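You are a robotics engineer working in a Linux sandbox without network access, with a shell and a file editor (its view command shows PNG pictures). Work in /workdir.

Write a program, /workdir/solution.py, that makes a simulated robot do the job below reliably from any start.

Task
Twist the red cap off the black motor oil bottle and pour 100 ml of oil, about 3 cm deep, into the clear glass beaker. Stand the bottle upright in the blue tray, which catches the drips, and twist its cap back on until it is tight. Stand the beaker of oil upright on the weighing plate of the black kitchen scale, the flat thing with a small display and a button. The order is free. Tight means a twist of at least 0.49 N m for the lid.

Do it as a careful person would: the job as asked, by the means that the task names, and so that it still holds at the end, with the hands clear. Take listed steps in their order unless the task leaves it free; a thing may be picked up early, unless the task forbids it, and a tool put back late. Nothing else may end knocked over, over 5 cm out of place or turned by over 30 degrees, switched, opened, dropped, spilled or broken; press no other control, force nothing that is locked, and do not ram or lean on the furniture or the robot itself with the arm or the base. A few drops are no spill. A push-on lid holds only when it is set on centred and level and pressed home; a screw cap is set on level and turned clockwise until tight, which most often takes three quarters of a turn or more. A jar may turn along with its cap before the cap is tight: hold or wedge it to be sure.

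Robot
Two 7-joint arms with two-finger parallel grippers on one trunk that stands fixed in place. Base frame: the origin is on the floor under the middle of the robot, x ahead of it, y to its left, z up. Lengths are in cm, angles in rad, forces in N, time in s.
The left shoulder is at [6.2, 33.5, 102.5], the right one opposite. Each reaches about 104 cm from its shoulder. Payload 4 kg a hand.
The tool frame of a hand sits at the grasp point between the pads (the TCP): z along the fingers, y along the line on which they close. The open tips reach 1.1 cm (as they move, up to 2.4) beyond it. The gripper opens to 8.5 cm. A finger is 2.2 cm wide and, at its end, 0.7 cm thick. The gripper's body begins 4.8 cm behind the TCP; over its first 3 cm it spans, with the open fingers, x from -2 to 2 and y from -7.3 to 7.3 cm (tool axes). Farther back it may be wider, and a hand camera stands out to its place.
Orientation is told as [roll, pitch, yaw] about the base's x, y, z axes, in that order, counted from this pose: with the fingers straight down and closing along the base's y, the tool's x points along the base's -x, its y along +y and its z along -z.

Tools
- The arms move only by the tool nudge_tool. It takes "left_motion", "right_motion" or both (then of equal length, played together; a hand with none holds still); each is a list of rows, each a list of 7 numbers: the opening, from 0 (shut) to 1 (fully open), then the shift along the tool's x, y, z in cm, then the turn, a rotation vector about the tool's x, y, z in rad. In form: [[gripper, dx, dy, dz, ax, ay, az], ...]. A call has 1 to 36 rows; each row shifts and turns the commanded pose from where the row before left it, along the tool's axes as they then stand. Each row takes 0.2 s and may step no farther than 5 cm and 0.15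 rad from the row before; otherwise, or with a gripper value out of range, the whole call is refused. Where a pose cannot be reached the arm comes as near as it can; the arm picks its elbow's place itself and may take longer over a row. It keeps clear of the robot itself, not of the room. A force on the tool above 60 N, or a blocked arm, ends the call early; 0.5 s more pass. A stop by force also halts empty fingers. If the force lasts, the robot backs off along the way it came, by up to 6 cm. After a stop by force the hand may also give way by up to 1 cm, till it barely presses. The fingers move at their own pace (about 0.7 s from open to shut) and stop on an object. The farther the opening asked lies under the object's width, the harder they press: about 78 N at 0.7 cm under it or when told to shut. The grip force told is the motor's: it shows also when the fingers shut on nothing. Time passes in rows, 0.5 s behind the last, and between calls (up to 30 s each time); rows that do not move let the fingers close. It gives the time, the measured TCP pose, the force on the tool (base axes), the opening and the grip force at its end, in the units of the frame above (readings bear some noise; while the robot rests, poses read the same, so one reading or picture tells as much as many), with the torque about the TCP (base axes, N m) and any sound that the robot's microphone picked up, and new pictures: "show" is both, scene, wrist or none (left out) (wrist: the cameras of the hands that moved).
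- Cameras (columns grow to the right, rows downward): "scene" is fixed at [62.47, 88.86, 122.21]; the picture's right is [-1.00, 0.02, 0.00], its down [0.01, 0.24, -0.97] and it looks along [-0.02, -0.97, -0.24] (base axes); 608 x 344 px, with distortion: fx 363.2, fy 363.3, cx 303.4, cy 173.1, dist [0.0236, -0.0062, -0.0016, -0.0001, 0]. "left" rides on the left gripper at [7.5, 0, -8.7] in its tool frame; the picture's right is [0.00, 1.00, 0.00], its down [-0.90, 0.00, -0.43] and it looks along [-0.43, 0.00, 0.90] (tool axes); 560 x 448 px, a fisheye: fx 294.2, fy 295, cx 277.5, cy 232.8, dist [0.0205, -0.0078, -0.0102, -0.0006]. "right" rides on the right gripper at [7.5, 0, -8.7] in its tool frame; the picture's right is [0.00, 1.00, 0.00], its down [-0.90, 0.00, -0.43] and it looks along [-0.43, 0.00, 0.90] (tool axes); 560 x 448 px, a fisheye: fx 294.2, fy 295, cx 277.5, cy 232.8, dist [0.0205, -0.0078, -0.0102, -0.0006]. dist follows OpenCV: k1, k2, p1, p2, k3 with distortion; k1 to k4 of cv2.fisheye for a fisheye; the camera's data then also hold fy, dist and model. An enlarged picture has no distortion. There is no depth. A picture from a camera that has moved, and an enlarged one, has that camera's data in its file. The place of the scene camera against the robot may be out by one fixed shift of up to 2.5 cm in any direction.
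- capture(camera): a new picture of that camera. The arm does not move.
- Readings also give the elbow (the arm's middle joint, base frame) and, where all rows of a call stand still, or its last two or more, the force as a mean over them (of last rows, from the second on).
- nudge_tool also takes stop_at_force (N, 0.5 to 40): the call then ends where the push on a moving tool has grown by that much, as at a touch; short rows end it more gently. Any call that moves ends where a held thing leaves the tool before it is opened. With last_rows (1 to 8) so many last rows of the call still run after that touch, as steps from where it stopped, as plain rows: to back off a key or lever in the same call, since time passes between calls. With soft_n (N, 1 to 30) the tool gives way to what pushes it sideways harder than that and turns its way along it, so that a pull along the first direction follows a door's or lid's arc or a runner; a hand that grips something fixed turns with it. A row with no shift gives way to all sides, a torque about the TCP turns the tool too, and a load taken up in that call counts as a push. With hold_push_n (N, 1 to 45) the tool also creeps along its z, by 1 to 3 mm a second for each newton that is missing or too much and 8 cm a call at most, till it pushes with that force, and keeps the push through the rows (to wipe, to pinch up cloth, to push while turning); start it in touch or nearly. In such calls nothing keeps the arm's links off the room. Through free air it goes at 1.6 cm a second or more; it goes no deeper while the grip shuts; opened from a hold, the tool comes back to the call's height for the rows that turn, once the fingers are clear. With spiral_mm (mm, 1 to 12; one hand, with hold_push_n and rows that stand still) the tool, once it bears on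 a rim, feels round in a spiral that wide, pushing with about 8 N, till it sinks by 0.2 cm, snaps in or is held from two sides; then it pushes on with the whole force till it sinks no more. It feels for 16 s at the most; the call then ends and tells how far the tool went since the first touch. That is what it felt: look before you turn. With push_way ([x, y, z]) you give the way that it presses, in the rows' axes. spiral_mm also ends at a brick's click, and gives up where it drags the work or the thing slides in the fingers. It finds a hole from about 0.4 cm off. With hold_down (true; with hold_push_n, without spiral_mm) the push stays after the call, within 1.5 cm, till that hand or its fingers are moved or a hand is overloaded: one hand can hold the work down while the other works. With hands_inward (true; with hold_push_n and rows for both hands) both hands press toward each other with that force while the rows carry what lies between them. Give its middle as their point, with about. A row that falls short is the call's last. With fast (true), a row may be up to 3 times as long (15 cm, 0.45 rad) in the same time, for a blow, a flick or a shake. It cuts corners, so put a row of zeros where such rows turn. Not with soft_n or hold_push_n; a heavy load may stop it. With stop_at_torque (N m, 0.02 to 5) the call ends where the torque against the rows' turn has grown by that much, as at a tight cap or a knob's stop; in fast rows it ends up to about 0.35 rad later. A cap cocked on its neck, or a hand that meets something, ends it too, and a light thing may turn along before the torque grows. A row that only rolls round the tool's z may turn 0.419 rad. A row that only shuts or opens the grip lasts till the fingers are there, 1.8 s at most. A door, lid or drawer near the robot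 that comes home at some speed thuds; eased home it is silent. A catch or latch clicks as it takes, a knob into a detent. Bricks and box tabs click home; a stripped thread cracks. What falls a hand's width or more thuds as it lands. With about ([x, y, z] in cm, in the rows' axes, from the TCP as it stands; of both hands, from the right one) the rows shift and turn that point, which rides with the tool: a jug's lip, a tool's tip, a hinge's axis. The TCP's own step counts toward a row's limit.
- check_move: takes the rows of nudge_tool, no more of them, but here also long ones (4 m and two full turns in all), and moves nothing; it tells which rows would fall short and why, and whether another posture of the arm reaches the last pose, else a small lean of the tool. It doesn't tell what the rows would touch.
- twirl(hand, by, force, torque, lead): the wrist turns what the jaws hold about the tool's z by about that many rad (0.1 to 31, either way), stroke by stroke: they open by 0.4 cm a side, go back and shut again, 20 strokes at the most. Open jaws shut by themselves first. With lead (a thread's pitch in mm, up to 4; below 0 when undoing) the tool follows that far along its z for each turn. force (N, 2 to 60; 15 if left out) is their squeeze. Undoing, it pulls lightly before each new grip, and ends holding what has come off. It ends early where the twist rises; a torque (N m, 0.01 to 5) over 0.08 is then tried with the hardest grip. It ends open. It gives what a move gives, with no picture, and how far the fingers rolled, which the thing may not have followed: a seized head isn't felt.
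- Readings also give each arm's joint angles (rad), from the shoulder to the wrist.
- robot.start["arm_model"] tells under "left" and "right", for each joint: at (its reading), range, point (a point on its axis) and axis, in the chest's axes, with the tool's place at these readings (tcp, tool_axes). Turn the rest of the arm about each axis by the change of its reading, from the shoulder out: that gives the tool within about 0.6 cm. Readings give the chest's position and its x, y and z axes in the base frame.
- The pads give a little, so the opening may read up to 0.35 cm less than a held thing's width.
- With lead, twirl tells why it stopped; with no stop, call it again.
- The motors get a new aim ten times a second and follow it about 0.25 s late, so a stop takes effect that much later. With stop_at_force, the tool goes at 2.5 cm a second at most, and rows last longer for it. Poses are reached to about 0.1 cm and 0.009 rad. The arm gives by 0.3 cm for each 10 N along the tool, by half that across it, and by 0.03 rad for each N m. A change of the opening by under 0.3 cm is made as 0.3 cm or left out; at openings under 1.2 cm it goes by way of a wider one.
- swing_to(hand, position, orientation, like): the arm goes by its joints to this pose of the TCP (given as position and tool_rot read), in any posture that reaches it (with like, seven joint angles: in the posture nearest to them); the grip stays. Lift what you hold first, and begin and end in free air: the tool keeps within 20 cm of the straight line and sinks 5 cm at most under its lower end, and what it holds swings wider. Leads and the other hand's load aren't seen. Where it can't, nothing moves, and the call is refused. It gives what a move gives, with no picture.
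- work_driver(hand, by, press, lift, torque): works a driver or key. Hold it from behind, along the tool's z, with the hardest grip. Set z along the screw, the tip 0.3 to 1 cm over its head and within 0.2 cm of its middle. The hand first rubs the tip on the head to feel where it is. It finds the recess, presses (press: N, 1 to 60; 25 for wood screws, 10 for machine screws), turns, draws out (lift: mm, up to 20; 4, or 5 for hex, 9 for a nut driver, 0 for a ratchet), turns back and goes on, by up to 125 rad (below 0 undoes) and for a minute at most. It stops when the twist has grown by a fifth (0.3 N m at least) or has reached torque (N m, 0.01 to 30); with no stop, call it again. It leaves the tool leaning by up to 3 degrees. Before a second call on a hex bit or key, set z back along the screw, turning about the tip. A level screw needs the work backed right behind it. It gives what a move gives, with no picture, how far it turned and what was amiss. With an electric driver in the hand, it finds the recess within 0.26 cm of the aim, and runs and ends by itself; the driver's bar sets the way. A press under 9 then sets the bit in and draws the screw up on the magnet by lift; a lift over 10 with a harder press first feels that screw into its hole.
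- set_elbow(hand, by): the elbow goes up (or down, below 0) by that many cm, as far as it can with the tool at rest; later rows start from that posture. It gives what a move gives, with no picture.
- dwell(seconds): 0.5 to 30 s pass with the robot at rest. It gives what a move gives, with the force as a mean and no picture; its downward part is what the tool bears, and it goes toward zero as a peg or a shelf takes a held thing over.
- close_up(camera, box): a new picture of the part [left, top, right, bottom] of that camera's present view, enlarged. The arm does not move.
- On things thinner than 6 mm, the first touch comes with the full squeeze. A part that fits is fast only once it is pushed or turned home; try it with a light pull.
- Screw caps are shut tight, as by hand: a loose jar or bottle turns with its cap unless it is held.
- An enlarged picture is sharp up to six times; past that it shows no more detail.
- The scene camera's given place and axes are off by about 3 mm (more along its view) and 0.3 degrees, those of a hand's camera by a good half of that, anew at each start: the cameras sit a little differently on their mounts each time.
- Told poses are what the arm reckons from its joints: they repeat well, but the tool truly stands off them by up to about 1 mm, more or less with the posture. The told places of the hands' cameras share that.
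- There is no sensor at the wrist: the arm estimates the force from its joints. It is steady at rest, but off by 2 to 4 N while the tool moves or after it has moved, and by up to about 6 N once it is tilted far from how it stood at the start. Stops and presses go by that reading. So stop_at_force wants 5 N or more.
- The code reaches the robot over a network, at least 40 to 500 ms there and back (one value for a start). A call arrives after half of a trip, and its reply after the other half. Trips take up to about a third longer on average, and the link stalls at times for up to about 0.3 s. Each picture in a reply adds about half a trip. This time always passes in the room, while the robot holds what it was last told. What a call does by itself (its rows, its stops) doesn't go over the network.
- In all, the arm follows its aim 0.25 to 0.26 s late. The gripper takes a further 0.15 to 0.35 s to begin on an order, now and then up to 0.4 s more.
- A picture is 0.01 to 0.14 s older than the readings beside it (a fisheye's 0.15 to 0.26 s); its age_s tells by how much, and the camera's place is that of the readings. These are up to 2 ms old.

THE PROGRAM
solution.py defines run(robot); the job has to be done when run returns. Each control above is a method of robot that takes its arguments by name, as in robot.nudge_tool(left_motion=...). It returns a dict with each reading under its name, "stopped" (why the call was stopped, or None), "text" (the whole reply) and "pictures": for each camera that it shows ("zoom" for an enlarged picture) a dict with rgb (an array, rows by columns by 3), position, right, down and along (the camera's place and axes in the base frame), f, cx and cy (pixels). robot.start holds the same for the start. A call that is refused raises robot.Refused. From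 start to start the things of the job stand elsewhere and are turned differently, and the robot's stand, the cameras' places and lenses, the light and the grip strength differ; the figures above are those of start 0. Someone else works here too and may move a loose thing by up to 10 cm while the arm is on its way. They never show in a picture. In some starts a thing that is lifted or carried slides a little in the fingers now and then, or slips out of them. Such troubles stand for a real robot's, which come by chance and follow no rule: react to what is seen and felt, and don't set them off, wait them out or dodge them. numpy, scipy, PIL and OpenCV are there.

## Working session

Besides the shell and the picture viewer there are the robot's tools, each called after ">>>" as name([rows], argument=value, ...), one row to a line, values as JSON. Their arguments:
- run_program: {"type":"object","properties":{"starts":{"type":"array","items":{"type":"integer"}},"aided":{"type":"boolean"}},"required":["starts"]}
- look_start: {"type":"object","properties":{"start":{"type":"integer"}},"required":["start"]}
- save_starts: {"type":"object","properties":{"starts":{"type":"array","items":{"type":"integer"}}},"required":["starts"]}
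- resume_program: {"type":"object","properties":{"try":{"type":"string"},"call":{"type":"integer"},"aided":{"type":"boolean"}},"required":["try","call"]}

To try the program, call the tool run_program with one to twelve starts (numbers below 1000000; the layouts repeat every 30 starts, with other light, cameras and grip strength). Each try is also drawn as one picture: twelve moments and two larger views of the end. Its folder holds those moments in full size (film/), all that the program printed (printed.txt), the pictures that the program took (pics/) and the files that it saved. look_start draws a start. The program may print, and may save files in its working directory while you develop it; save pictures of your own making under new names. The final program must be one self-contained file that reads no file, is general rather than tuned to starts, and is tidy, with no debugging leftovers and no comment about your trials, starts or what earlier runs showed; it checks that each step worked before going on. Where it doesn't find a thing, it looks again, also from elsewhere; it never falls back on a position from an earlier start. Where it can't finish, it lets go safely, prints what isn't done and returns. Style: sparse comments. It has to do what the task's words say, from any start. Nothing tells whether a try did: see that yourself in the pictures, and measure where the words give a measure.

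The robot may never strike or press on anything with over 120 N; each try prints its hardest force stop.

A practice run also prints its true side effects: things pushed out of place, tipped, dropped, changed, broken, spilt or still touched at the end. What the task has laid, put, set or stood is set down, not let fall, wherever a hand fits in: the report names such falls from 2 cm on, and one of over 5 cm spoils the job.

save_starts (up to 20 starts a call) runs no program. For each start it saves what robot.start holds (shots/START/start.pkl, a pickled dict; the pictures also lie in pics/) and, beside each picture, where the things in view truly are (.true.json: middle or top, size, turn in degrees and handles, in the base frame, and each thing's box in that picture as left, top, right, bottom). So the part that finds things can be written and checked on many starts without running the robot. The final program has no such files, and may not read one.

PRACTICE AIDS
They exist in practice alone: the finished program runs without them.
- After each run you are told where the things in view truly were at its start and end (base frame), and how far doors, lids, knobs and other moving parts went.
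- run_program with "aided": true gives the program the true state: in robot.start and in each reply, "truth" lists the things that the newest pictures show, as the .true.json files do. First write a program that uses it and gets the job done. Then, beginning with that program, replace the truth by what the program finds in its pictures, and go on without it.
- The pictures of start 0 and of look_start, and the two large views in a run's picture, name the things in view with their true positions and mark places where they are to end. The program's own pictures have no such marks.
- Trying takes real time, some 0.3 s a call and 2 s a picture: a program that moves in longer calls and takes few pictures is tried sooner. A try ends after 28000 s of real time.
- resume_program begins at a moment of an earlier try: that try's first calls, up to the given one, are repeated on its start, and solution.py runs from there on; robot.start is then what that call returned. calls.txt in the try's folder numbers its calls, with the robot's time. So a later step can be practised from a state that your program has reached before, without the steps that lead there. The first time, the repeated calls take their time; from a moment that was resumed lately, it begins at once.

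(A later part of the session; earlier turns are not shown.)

View /workdir/dev/m_scene_0.png

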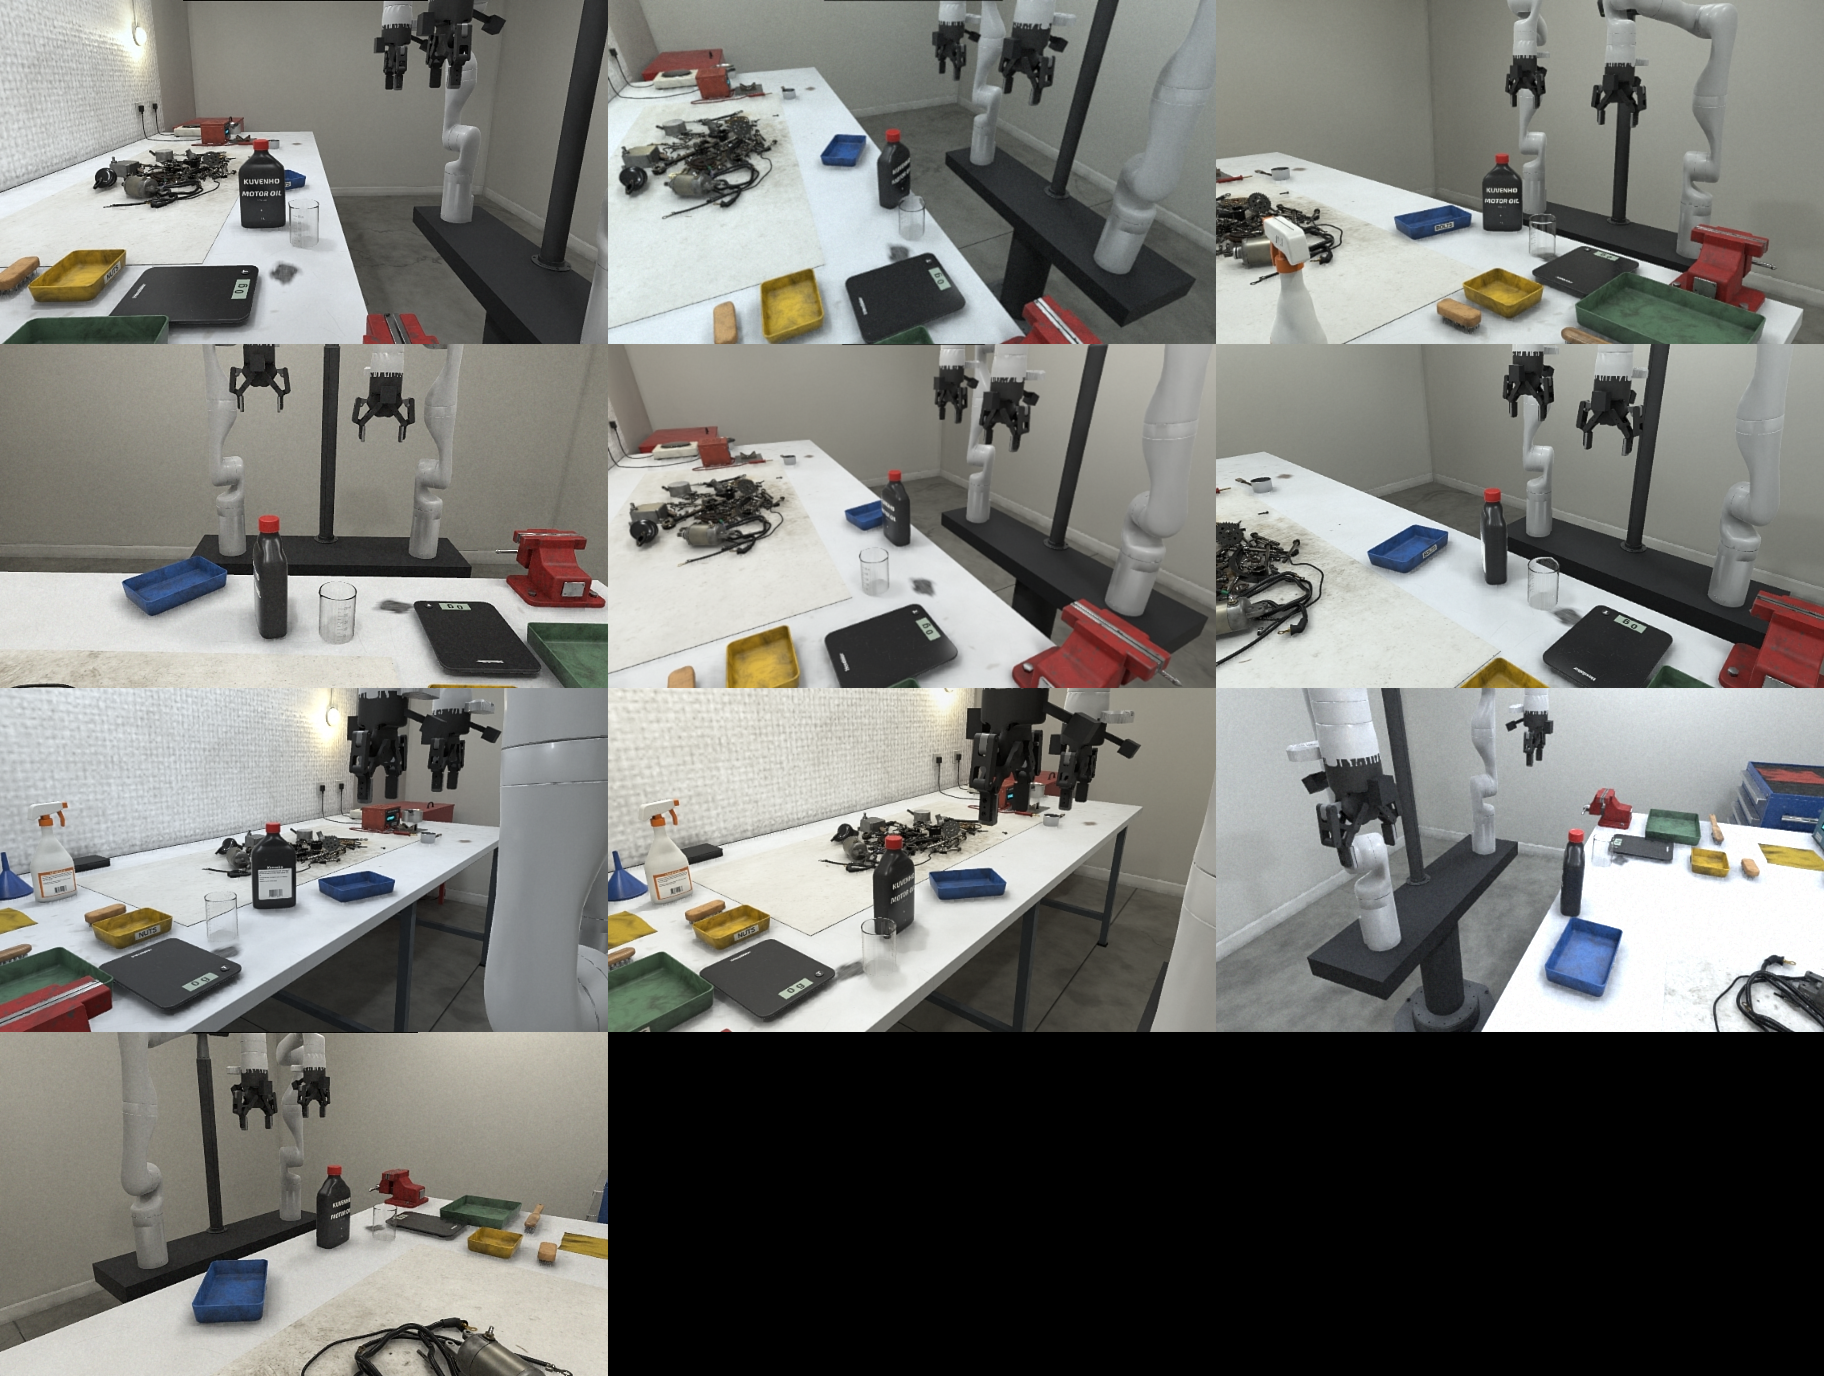

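View /workdir/dev/m_scene_10.png

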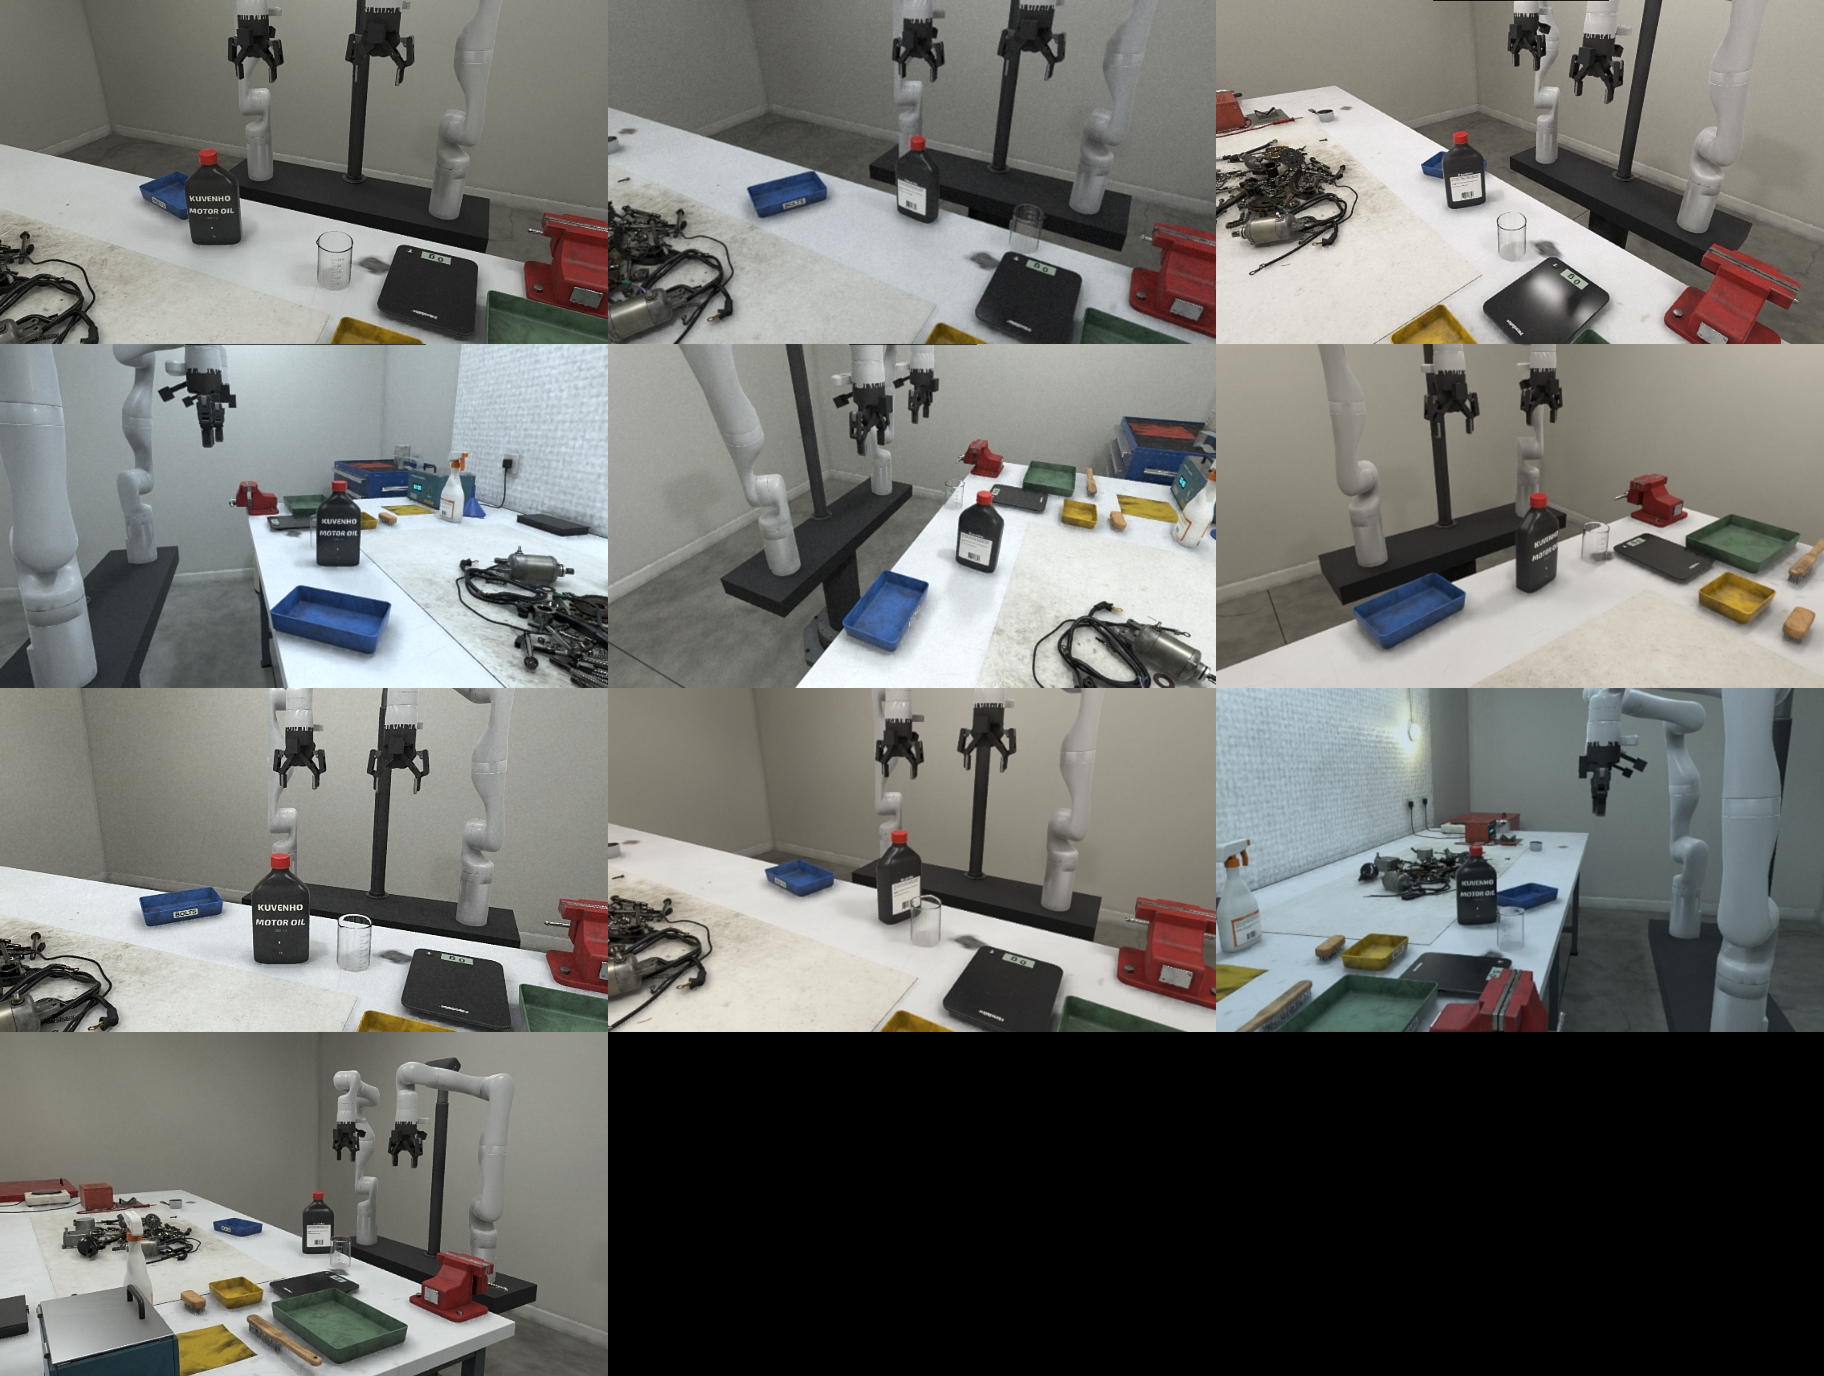

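```bash
cd /workdir; cat > dev/lib0.py <<'E'
import numpy as np, cv2, pickle, time
from scipy.spatial.transform import Rotation as Rot
from scipy.optimize import least_squares
np.set_printoptions(precision=3, suppress=True, linewidth=160)
R0 = np.diag([-1.0, 1.0, -1.0])
UP = np.array([0, 0, 1.0])
def rv(v): return Rot.from_rotvec(v).as_matrix()
def logr(R): return Rot.from_matrix(R).as_rotvec()
def aim(heading, down, roll=0.0):
    h, d = np.radians(heading), np.radians(down)
    z = np.array([np.cos(h)*np.cos(d), np.sin(h)*np.cos(d), -np.sin(d)])
    y = np.array([np.sin(h), -np.cos(h), 0])
    return np.column_stack([np.cross(y, z), y, z]) @ rv([0, 0, np.radians(roll)])
def rpy(R):
    import warnings
    with warnings.catch_warnings():
        warnings.simplefilter('ignore')
        return Rot.from_matrix(R @ R0.T).as_euler('xyz').tolist()

class Kin:
    def __init__(s, m, chest):
        s.at=np.array(m['at']); s.lo,s.hi=np.array(m['range']).T
        s.pt=np.array(m['point'])+chest; s.ax=np.array(m['axis']); s.ax/=np.linalg.norm(s.ax,axis=1)[:,None]
        s.tcp=np.array(m['tcp'])+chest; s.R=Rot.from_matrix(np.array(m['tool_axes']).T).as_matrix()
    def fk(s,q):
        R=np.eye(3); t=np.zeros(3); P=[];A=[]
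        Rs=Rot.from_rotvec(s.ax*(q-s.at)[:,None]).as_matrix()
        for i in range(7):
            P.append(R@s.pt[i]+t); A.append(R@s.ax[i])
            t=t+R@(s.pt[i]-Rs[i]@s.pt[i]); R=R@Rs[i]
        return R@s.tcp+t,R@s.R,np.array(P),np.array(A)

class Bot:
    def __init__(s, robot):
        s.r=robot; s.last=robot.start; s.grip={h:min(1.0,robot.start[h+'_width']/8.5) for h in ('left','right')}
        s.n=0; s.log=[]
    def pose(s,h):
        return np.array(s.last[h+'_position']), Rot.from_euler('xyz',s.last[h+'_tool_rot']).as_matrix()@R0
    def take(s,rep):
        s.last={**s.last,**rep}
        if rep.get('stopped'): print('  STOPPED',rep['stopped'])
        return rep
    def rows(s,h,path,grip=None):
        p,R=s.pose(h); out=[]
        if grip is not None: s.grip[h]=grip
        for p2,R2 in path:
            out.append([s.grip[h],*(R.T@(p2-p)),*logr(R.T@R2)]); p,R=p2,R2
        return [[float(x) for x in r] for r in out]
    def line(s,h,p2,R2=None,step=4,turn=.12,n=None):
        p,R=s.pose(h); p2=np.array(p2,float)
        if R2 is None: R2=R
        w=logr(R.T@R2)
        n=n or max(1,int(np.ceil(max(np.linalg.norm(p2-p)/step,np.linalg.norm(w)/turn))))
        return [(p+(p2-p)*k/n,R@rv(w*k/n)) for k in range(1,n+1)]
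    def play(s,h,rows,**kw):
        for i in range(0,len(rows),36):
            rep=s.take(s.r.nudge_tool(**{h+'_motion':rows[i:i+36]},**kw))
            if rep.get('stopped'): break
        return rep
    def go(s,h,p,R=None,grip=None,step=4,turn=.12,**kw):
        rep=s.play(h,s.rows(h,s.line(h,p,R,step,turn),grip),**kw)
        q,Q=s.pose(h)
        print(f"t={s.last['time']:.1f} go {h} err",q-np.array(p),np.linalg.norm(logr(Q.T@R)).round(4) if R is not None else '', 'q',s.last[h+'_joint angles'],'F',s.last[h+'_wrist_force'],'T',s.last[h+'_torque'],'w',s.last[h+'_width'],s.last[h+'_gripper_force'])
        return rep
    def swing(s,h,p,R,like=None):
        kw={} if like is None else {'like':list(map(float,like))}
        rep=s.take(s.r.swing_to(hand=h,position=list(map(float,p)),orientation=rpy(R),**kw))
        q,Q=s.pose(h)
        print(f"t={s.last['time']:.1f} swing {h} err",q-np.array(p),np.linalg.norm(logr(Q.T@R)).round(4),'q',s.last[h+'_joint angles'],s.last[h+'_elbow'])
        return rep
    def setgrip(s,h,g):
        s.grip[h]=g
        rep=s.play(h,[[g,0,0,0,0,0,0]])
        print(f"t={s.last['time']:.1f} grip {h}",g,'w',s.last[h+'_width'],s.last[h+'_gripper_force'],'F',s.last[h+'_wrist_force'],'T',s.last[h+'_torque'])
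        return rep
    def snap(s,cam,name=None,box=None):
        rep=s.r.capture(camera=cam) if box is None else s.r.close_up(camera=cam,box=[int(b) for b in box])
        pic=rep['pictures'][cam if box is None else 'zoom']
        if name:
            pickle.dump({**pic,'truth':rep.get('truth'),'state':{k:v for k,v in s.last.items() if k not in('pictures','arm_model')}},open(name+'.pkl','wb'))
        s.rep=rep
        return pic
def project(pic,P):
    d=np.asarray(P,float)-pic['position']
    x,y,z=d@pic['right'],d@pic['down'],d@pic['along']
    k=pic.get('dist'); m=pic.get('model')
    if m=='fisheye':
        r=np.hypot(x,y)+1e-9; t=np.arctan2(r,z); t2=t*t
        sc=t*(1+t2*(k[0]+t2*(k[1]+t2*(k[2]+t2*k[3]))))/r
        a,b=x*sc,y*sc
    else:
        z=np.maximum(z,1e-3); a,b=x/z,y/z
        if m=='radial':
            r2=np.minimum(a*a+b*b,2.0); g=1+r2*(k[0]+r2*(k[1]+r2*k[4]))
            a,b=a*g+2*k[2]*a*b+k[3]*(r2+2*a*a), b*g+k[2]*(r2+2*b*b)+2*k[3]*a*b
    return np.stack([pic['cx']+pic['f']*a,pic['cy']+pic.get('fy',pic['f'])*b],-1)
def zoombox(pic,P,r):
    c=project(pic,P); d=np.linalg.norm(np.array(P)-pic['position']); s=pic['f']*r/d
    H,W=pic['rgb'].shape[:2]
    return [max(0,c[0]-s),max(0,c[1]-s),min(W,c[0]+s),min(H,c[1]+s)]
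def thing(truth,name):
    if isinstance(truth,dict): truth=truth.get('things',truth)
    for t in truth:
        if t['name']==name: return t
E
cat > dev/e1.py <<'E'
def run(robot):
    b=Bot(robot)
    print(robot.start['truth'])
    b.swing('left',[45,20,125],aim(0,65),[.35,.04,-.18,1.28,0,1.4,0])
    b.swing('right',[45,-20,125],aim(0,65),[.56,.13,-.06,1.2,0,1.4,0])
    print(b.last['text'])
    L=b.snap('left','sl'); R=b.snap('right','sr')
    print(b.rep['text'], b.rep.keys())
    z=b.snap('left','zl',zoombox(L,[60.2,7.7,90],10))
    print(b.rep['text'], {k:v for k,v in z.items() if k!='rgb'}, z['rgb'].shape)
    S=b.snap('scene','ss')
    b.snap('scene','zs',zoombox(S,[70.5,-3.1,96],14))
    b.snap('scene','zh',zoombox(S,[42,20,133],18))
    b.go('left',[68,30,100],aim(-86,20))
    L=b.snap('left','bl'); b.snap('left','bz',zoombox(L,[70.5,-3.1,96],14))
    b.snap('left','bz2',zoombox(L,[70.5,-3.1,105],5))
    b.snap('left','bz3',zoombox(L,[60.2,7.7,90],7))
    b.go('right',[40,-4,102],aim(2,15))
    L=b.snap('right','br'); b.snap('right','brz',zoombox(L,[70.5,-3.1,96],14))
    print(b.last['text'])
E
cat dev/lib0.py dev/e1.py > solution.py
```

```text
(no output)
```

>>> run_program(starts=[0], aided=true)

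```text
start 0: the program ran to its end; ended at 29 s after 16 calls; force stops 0; side effects: none; picture: runs/002_start0/film.png
truly, at the start (base frame, cm): motor oil bottle middle [70.5, -3.1, 96.1], turned -178.0 degrees; lab beaker middle [60.2, 7.7, 89.7], turned 157.0 degrees; bolt tray top [69.9, -37.9, 85.4], turned -149.0 degrees; kitchen scale pan top [81.8, 30.4, 86.8], turned -90.0 degrees; lid middle [70.5, -3.1, 106.5], turned -178.0 degrees
truly, at the end (base frame, cm): motor oil bottle middle [70.5, -3.1, 96.1], turned -178.0 degrees; lab beaker middle [60.2, 7.7, 89.7], turned 157.0 degrees; kitchen scale pan top [81.8, 30.4, 86.8], turned -90.0 degrees; kitchen scale tare button middle [71.4, 24.9, 86.9], slid to -0.0 (shut 0.0, open 0.2); kitchen scale middle [80.0, 30.4, 85.9], turned -90.0 degrees; lid middle [70.5, -3.1, 106.5], turned -178.0 degrees; vice jaw middle [51.5, 60.0, 92.0], slid to 0.0 (shut 0.0, open 8.0); green gear tray middle [90.0, 54.4, 87.0], turned -90.0 degrees; yellow nut tray middle [102.0, 24.4, 86.7], turned -90.0 degrees
truly, parts that move: kitchen scale tare button slides from 0 (shut) to 2 (open) mm: -0 at the start, -0 to -0 on the way, -0 at the end; vice jaw slides from 0 (shut) to 80 (open) mm: 0 at the start, 0 to 0 on the way, 0 at the end; vice screw bar turns from 0 (shut) to 200 (open) degrees: 0 at the start, 0 to 0 on the way, 0 at the end
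 {'name': 'lid', 'centre': [70.5, -3.1, 106.5], 'size': [4.0, 4.0, 2.2], 'yaw': -178.0, 'tilt': 0, 'foot_top_z': [105.4, 107.6]}]
t=9.5 swing left err [ 0.   -0.05 -0.02] 0.0066 q [0.312, -0.023, -0.143, 1.318, 0.185, 1.456, -0.436] [5.2, 33.8, 144.47]
t=18.8 swing right err [-0.03  0.06 -0.04] 0.0048 q [0.426, -0.031, -0.038, 1.33, 0.194, 1.449, -0.452] [5.0, -34.01, 144.49]
time: 18.8
left_position: [45.0, 19.96, 124.98]
left_tool_rot: [-0.005, 0.433, 3.136]
left_wrist_force: [1.0, 0.7, -0.1]
left_torque: [-0.11, 0.15, -0.11]
left_width: 8.52
left_gripper_force: 0.0
left_joint angles: [0.312, -0.023, -0.143, 1.318, 0.185, 1.456, -0.436]
left_elbow: [5.2, 33.8, 144.47]
right_position: [44.97, -19.94, 124.96]
right_tool_rot: [0.002, 0.44, 3.14]
right_wrist_force: [0.6, -1.2, -3.0]
right_torque: [-0.04, -0.17, -0.1]
right_width: 8.52
right_gripper_force: 0.1
right_joint angles: [0.426, -0.031, -0.038, 1.33, 0.194, 1.449, -0.452]
right_elbow: [5.0, -34.01, 144.49]
chest position: [-0.0, 0.0, 102.46]
chest axes: [[1.0, 0.0, 0.0], [0.0, 1.0, 0.0], [0.0, 0.0, 1.0]]
taken dict_keys(['stopped', 'text', 'taken', 'truth', 'pictures'])
3.97 times; it has an f, cx and cy of its own {'position': array([ 48.2 ,  19.98, 136.04]), 'right': array([-0.003, -1.   , -0.005]), 'down': array([-1.   ,  0.003,  0.013]), 'along': array([-0.013,  0.005, -1.   ]), 'f': 1168.2, 'cx': -66.0, 'cy': 634.4, 'age_s': 0.185} (560, 560, 3)
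t=24.1 go left err [ 0.06  0.1  -0.04] 0.0058 q [-0.449, 1.061, -0.094, 0.93, -1.044, 1.682, 2.068] F [-1.7, -0.6, -0.2] T [-0.19, -0.3, 0.31] w 8.52 0.1
t=28.8 go right err [-0.12 -0.08 -0.01] 0.0087 q [0.915, 0.571, -0.679, 2.36, 1.684, 1.614, -2.796] F [0.8, 4.6, 0.9] T [-0.4, 0.02, -0.82] w 8.52 0.0
time: 28.8
left_position: [68.01, 30.02, 100.06]
left_tool_rot: [-0.016, 1.225, 1.628]
left_wrist_force: [-2.0, -0.3, 0.2]
left_torque: [-0.16, -0.33, 0.13]
left_width: 8.52
left_gripper_force: 0.0
left_joint angles: [-0.449, 1.058, -0.094, 0.934, -1.045, 1.681, 2.07]
left_elbow: [38.79, 49.39, 123.2]
right_position: [39.88, -4.08, 101.99]
right_tool_rot: [-0.018, 1.302, -3.122]
right_wrist_force: [0.8, 4.6, 0.9]
right_torque: [-0.4, 0.02, -0.82]
right_width: 8.52
right_gripper_force: 0.0
right_joint angles: [0.915, 0.571, -0.679, 2.36, 1.684, 1.614, -2.796]
right_elbow: [20.22, -15.7, 138.09]
right joints allow a turn about the tool's z of: [0.175, -5.76]
chest position: [-0.0, 0.0, 102.46]
chest axes: [[1.0, 0.0, 0.0], [0.0, 1.0, 0.0], [0.0, 0.0, 1.0]]
```

```bash
cd /workdir; ls runs/002_start0 runs/002_start0/*/; cat runs/002_start0/calls.txt; cat > dev/mont.py <<'E'
import sys,glob
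from PIL import Image, ImageDraw
out=sys.argv[1]; nc=int(sys.argv[2]); sc=float(sys.argv[3]); fs=sys.argv[4:]
ims=[Image.open(f).convert('RGB') for f in fs]
ims=[i.resize((int(i.width*sc),int(i.height*sc)),Image.LANCZOS) for i in ims]
w=max(i.width for i in ims); h=max(i.height for i in ims)
M=Image.new('RGB',(w*nc,h*((len(ims)+nc-1)//nc)))
for k,(i,f) in enumerate(zip(ims,fs)):
    ImageDraw.Draw(i).text((2,2),f.split('/')[-1][:-4],fill=(255,0,255))
    M.paste(i,((k%nc)*w,(k//nc)*h))
M.save(out); print(M.size)
E
python3 dev/mont.py dev/m.png 3 1 $(ls runs/002_start0/pics/*.png | grep -v 000_)
```

```text
runs/002_start0:
bl.pkl
br.pkl
brz.pkl
bz.pkl
bz2.pkl
bz3.pkl
calls.txt
film
film.png
pics
printed.txt
sl.pkl
solution.py
sr.pkl
ss.pkl
zh.pkl
zl.pkl
zs.pkl

runs/002_start0/film/:
00_0s.png
01_0s.png
02_10s.png
03_10s.png
04_19s.png
05_19s.png
06_19s.png
07_19s.png
08_25s.png
09_25s.png
10_29s.png
11_29s.png

runs/002_start0/pics/:
000_left.json
000_left.png
000_right.json
000_right.png
000_scene.json
000_scene.png
005_left.json
005_left.png
006_right.json
006_right.png
007_zoom.json
007_zoom.png
008_scene.json
008_scene.png
009_zoom.json
009_zoom.png
010_zoom.json
010_zoom.png
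012_left.json
012_left.png
013_zoom.json
013_zoom.png
014_zoom.json
014_zoom.png
016_zoom.json
016_zoom.png
018_right.json
018_right.png
019_zoom.json
019_zoom.png
1 9.5 s swing_to
2 18.8 s swing_to
3 18.9 s capture
4 19.1 s capture
5 19.3 s close_up
6 19.5 s capture
7 19.6 s close_up
8 19.8 s close_up
9 24.1 s nudge_tool
10 24.2 s capture
11 24.4 s close_up
12 24.6 s close_up
13 24.7 s close_up
14 28.8 s nudge_tool
15 28.9 s capture
16 29.1 s close_up
(1824, 2240)
```

View /workdir/dev/m.png

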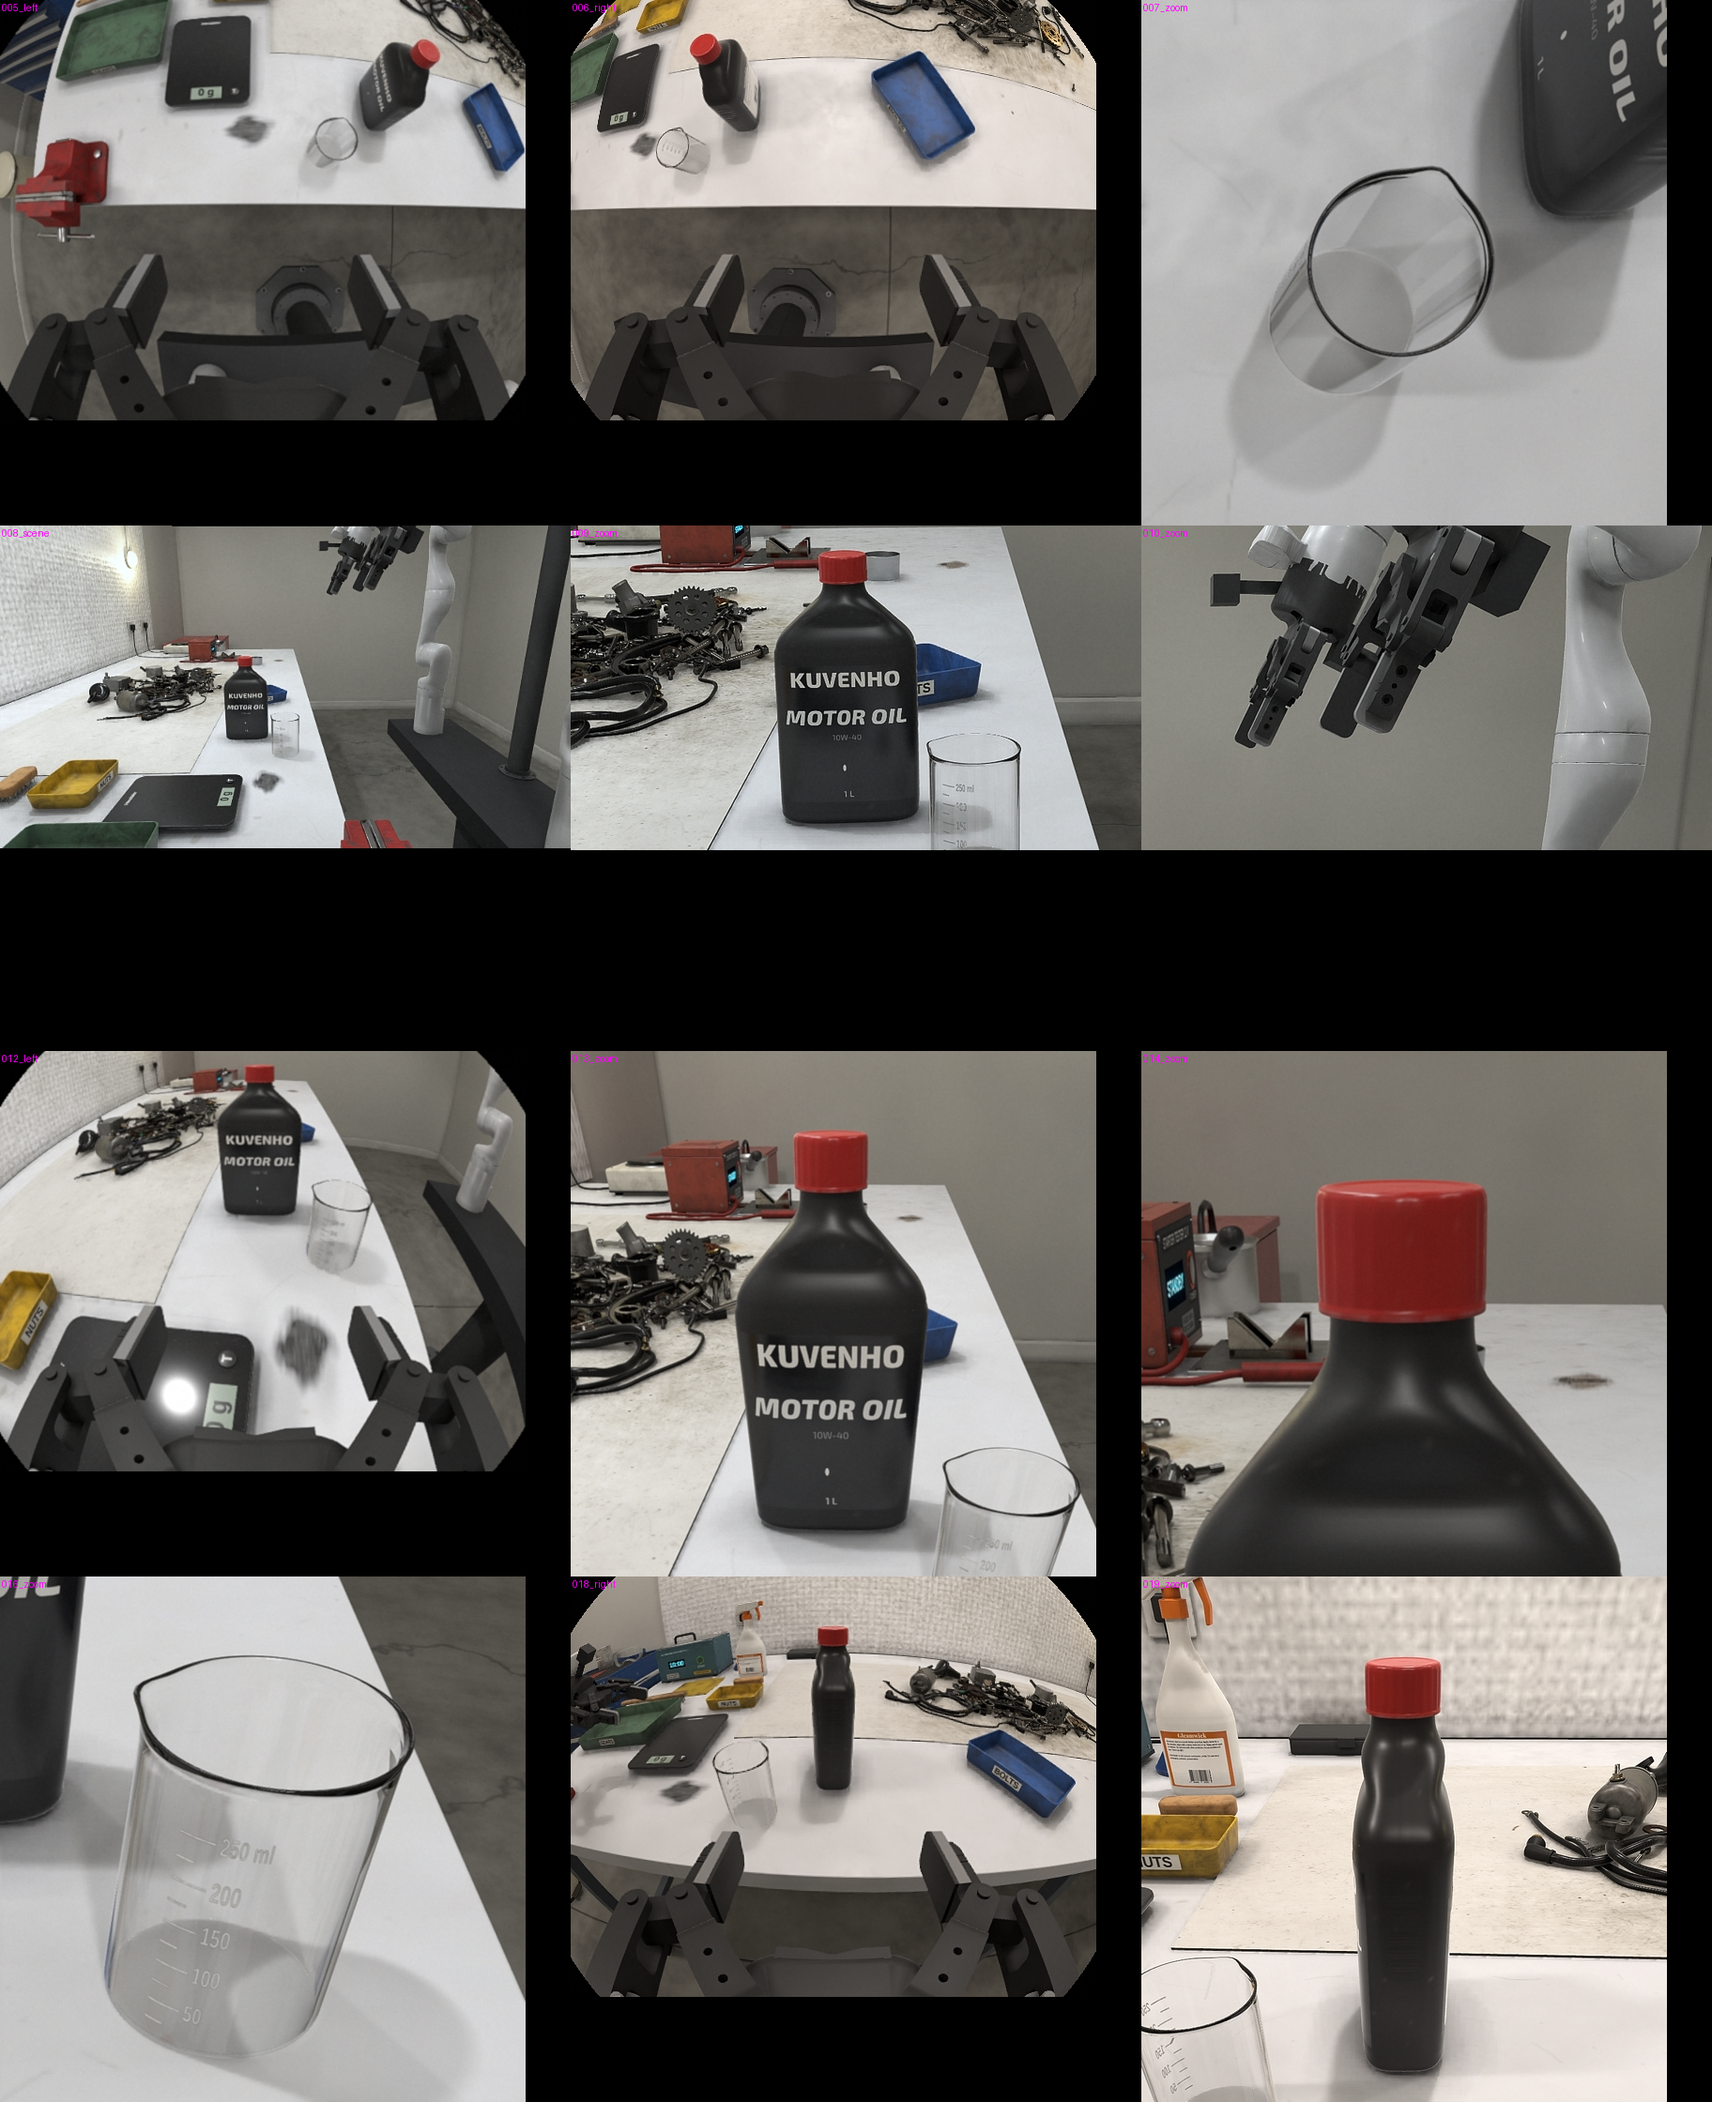

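```bash
cd /workdir; cat > dev/prof.py <<'E'
exec(open('dev/lib0.py').read())
def rect(pic,o,u,v,us,vs):
    U,V=np.meshgrid(us,vs); P=o+U[...,None]*u+V[...,None]*v
    uv=project(pic,P).astype(np.float32)
    return cv2.remap(pic['rgb'],uv[...,0],uv[...,1],cv2.INTER_LINEAR)
out=[]
a=np.radians(2); w=np.array([np.cos(a),np.sin(a),0]); t=np.array([-np.sin(a),np.cos(a),0])
for n,u,off in (('bz',w,0*t),('zs',w,0*t),('brz',t,0*w),('brz',t,-4.5*w)):
    pic=pickle.load(open(f'runs/002_start0/{n}.pkl','rb'))
    im=rect(pic,np.array([70.5,-3.1,85])+off,u,UP,np.arange(-7,7,1/30),np.arange(24,-1,-1/30)).copy()
    for z in range(0,24): 
        cv2.line(im,(0,(24-z)*30),(420,(24-z)*30),(0,255,0) if z%5==0 else (0,120,255),1) if z%5==0 else cv2.line(im,(0,(24-z)*30),(30,(24-z)*30),(0,255,0),1)
    for x in range(-6,7): cv2.line(im,(210+x*30,0),(210+x*30,750),(0,200,200),1) if abs(x) in(2,3,6) else None
    out.append(im)
cv2.imwrite('dev/m.png',np.hstack(out)[...,::-1])
E
python3 dev/prof.py
```

```text
(no output)
```

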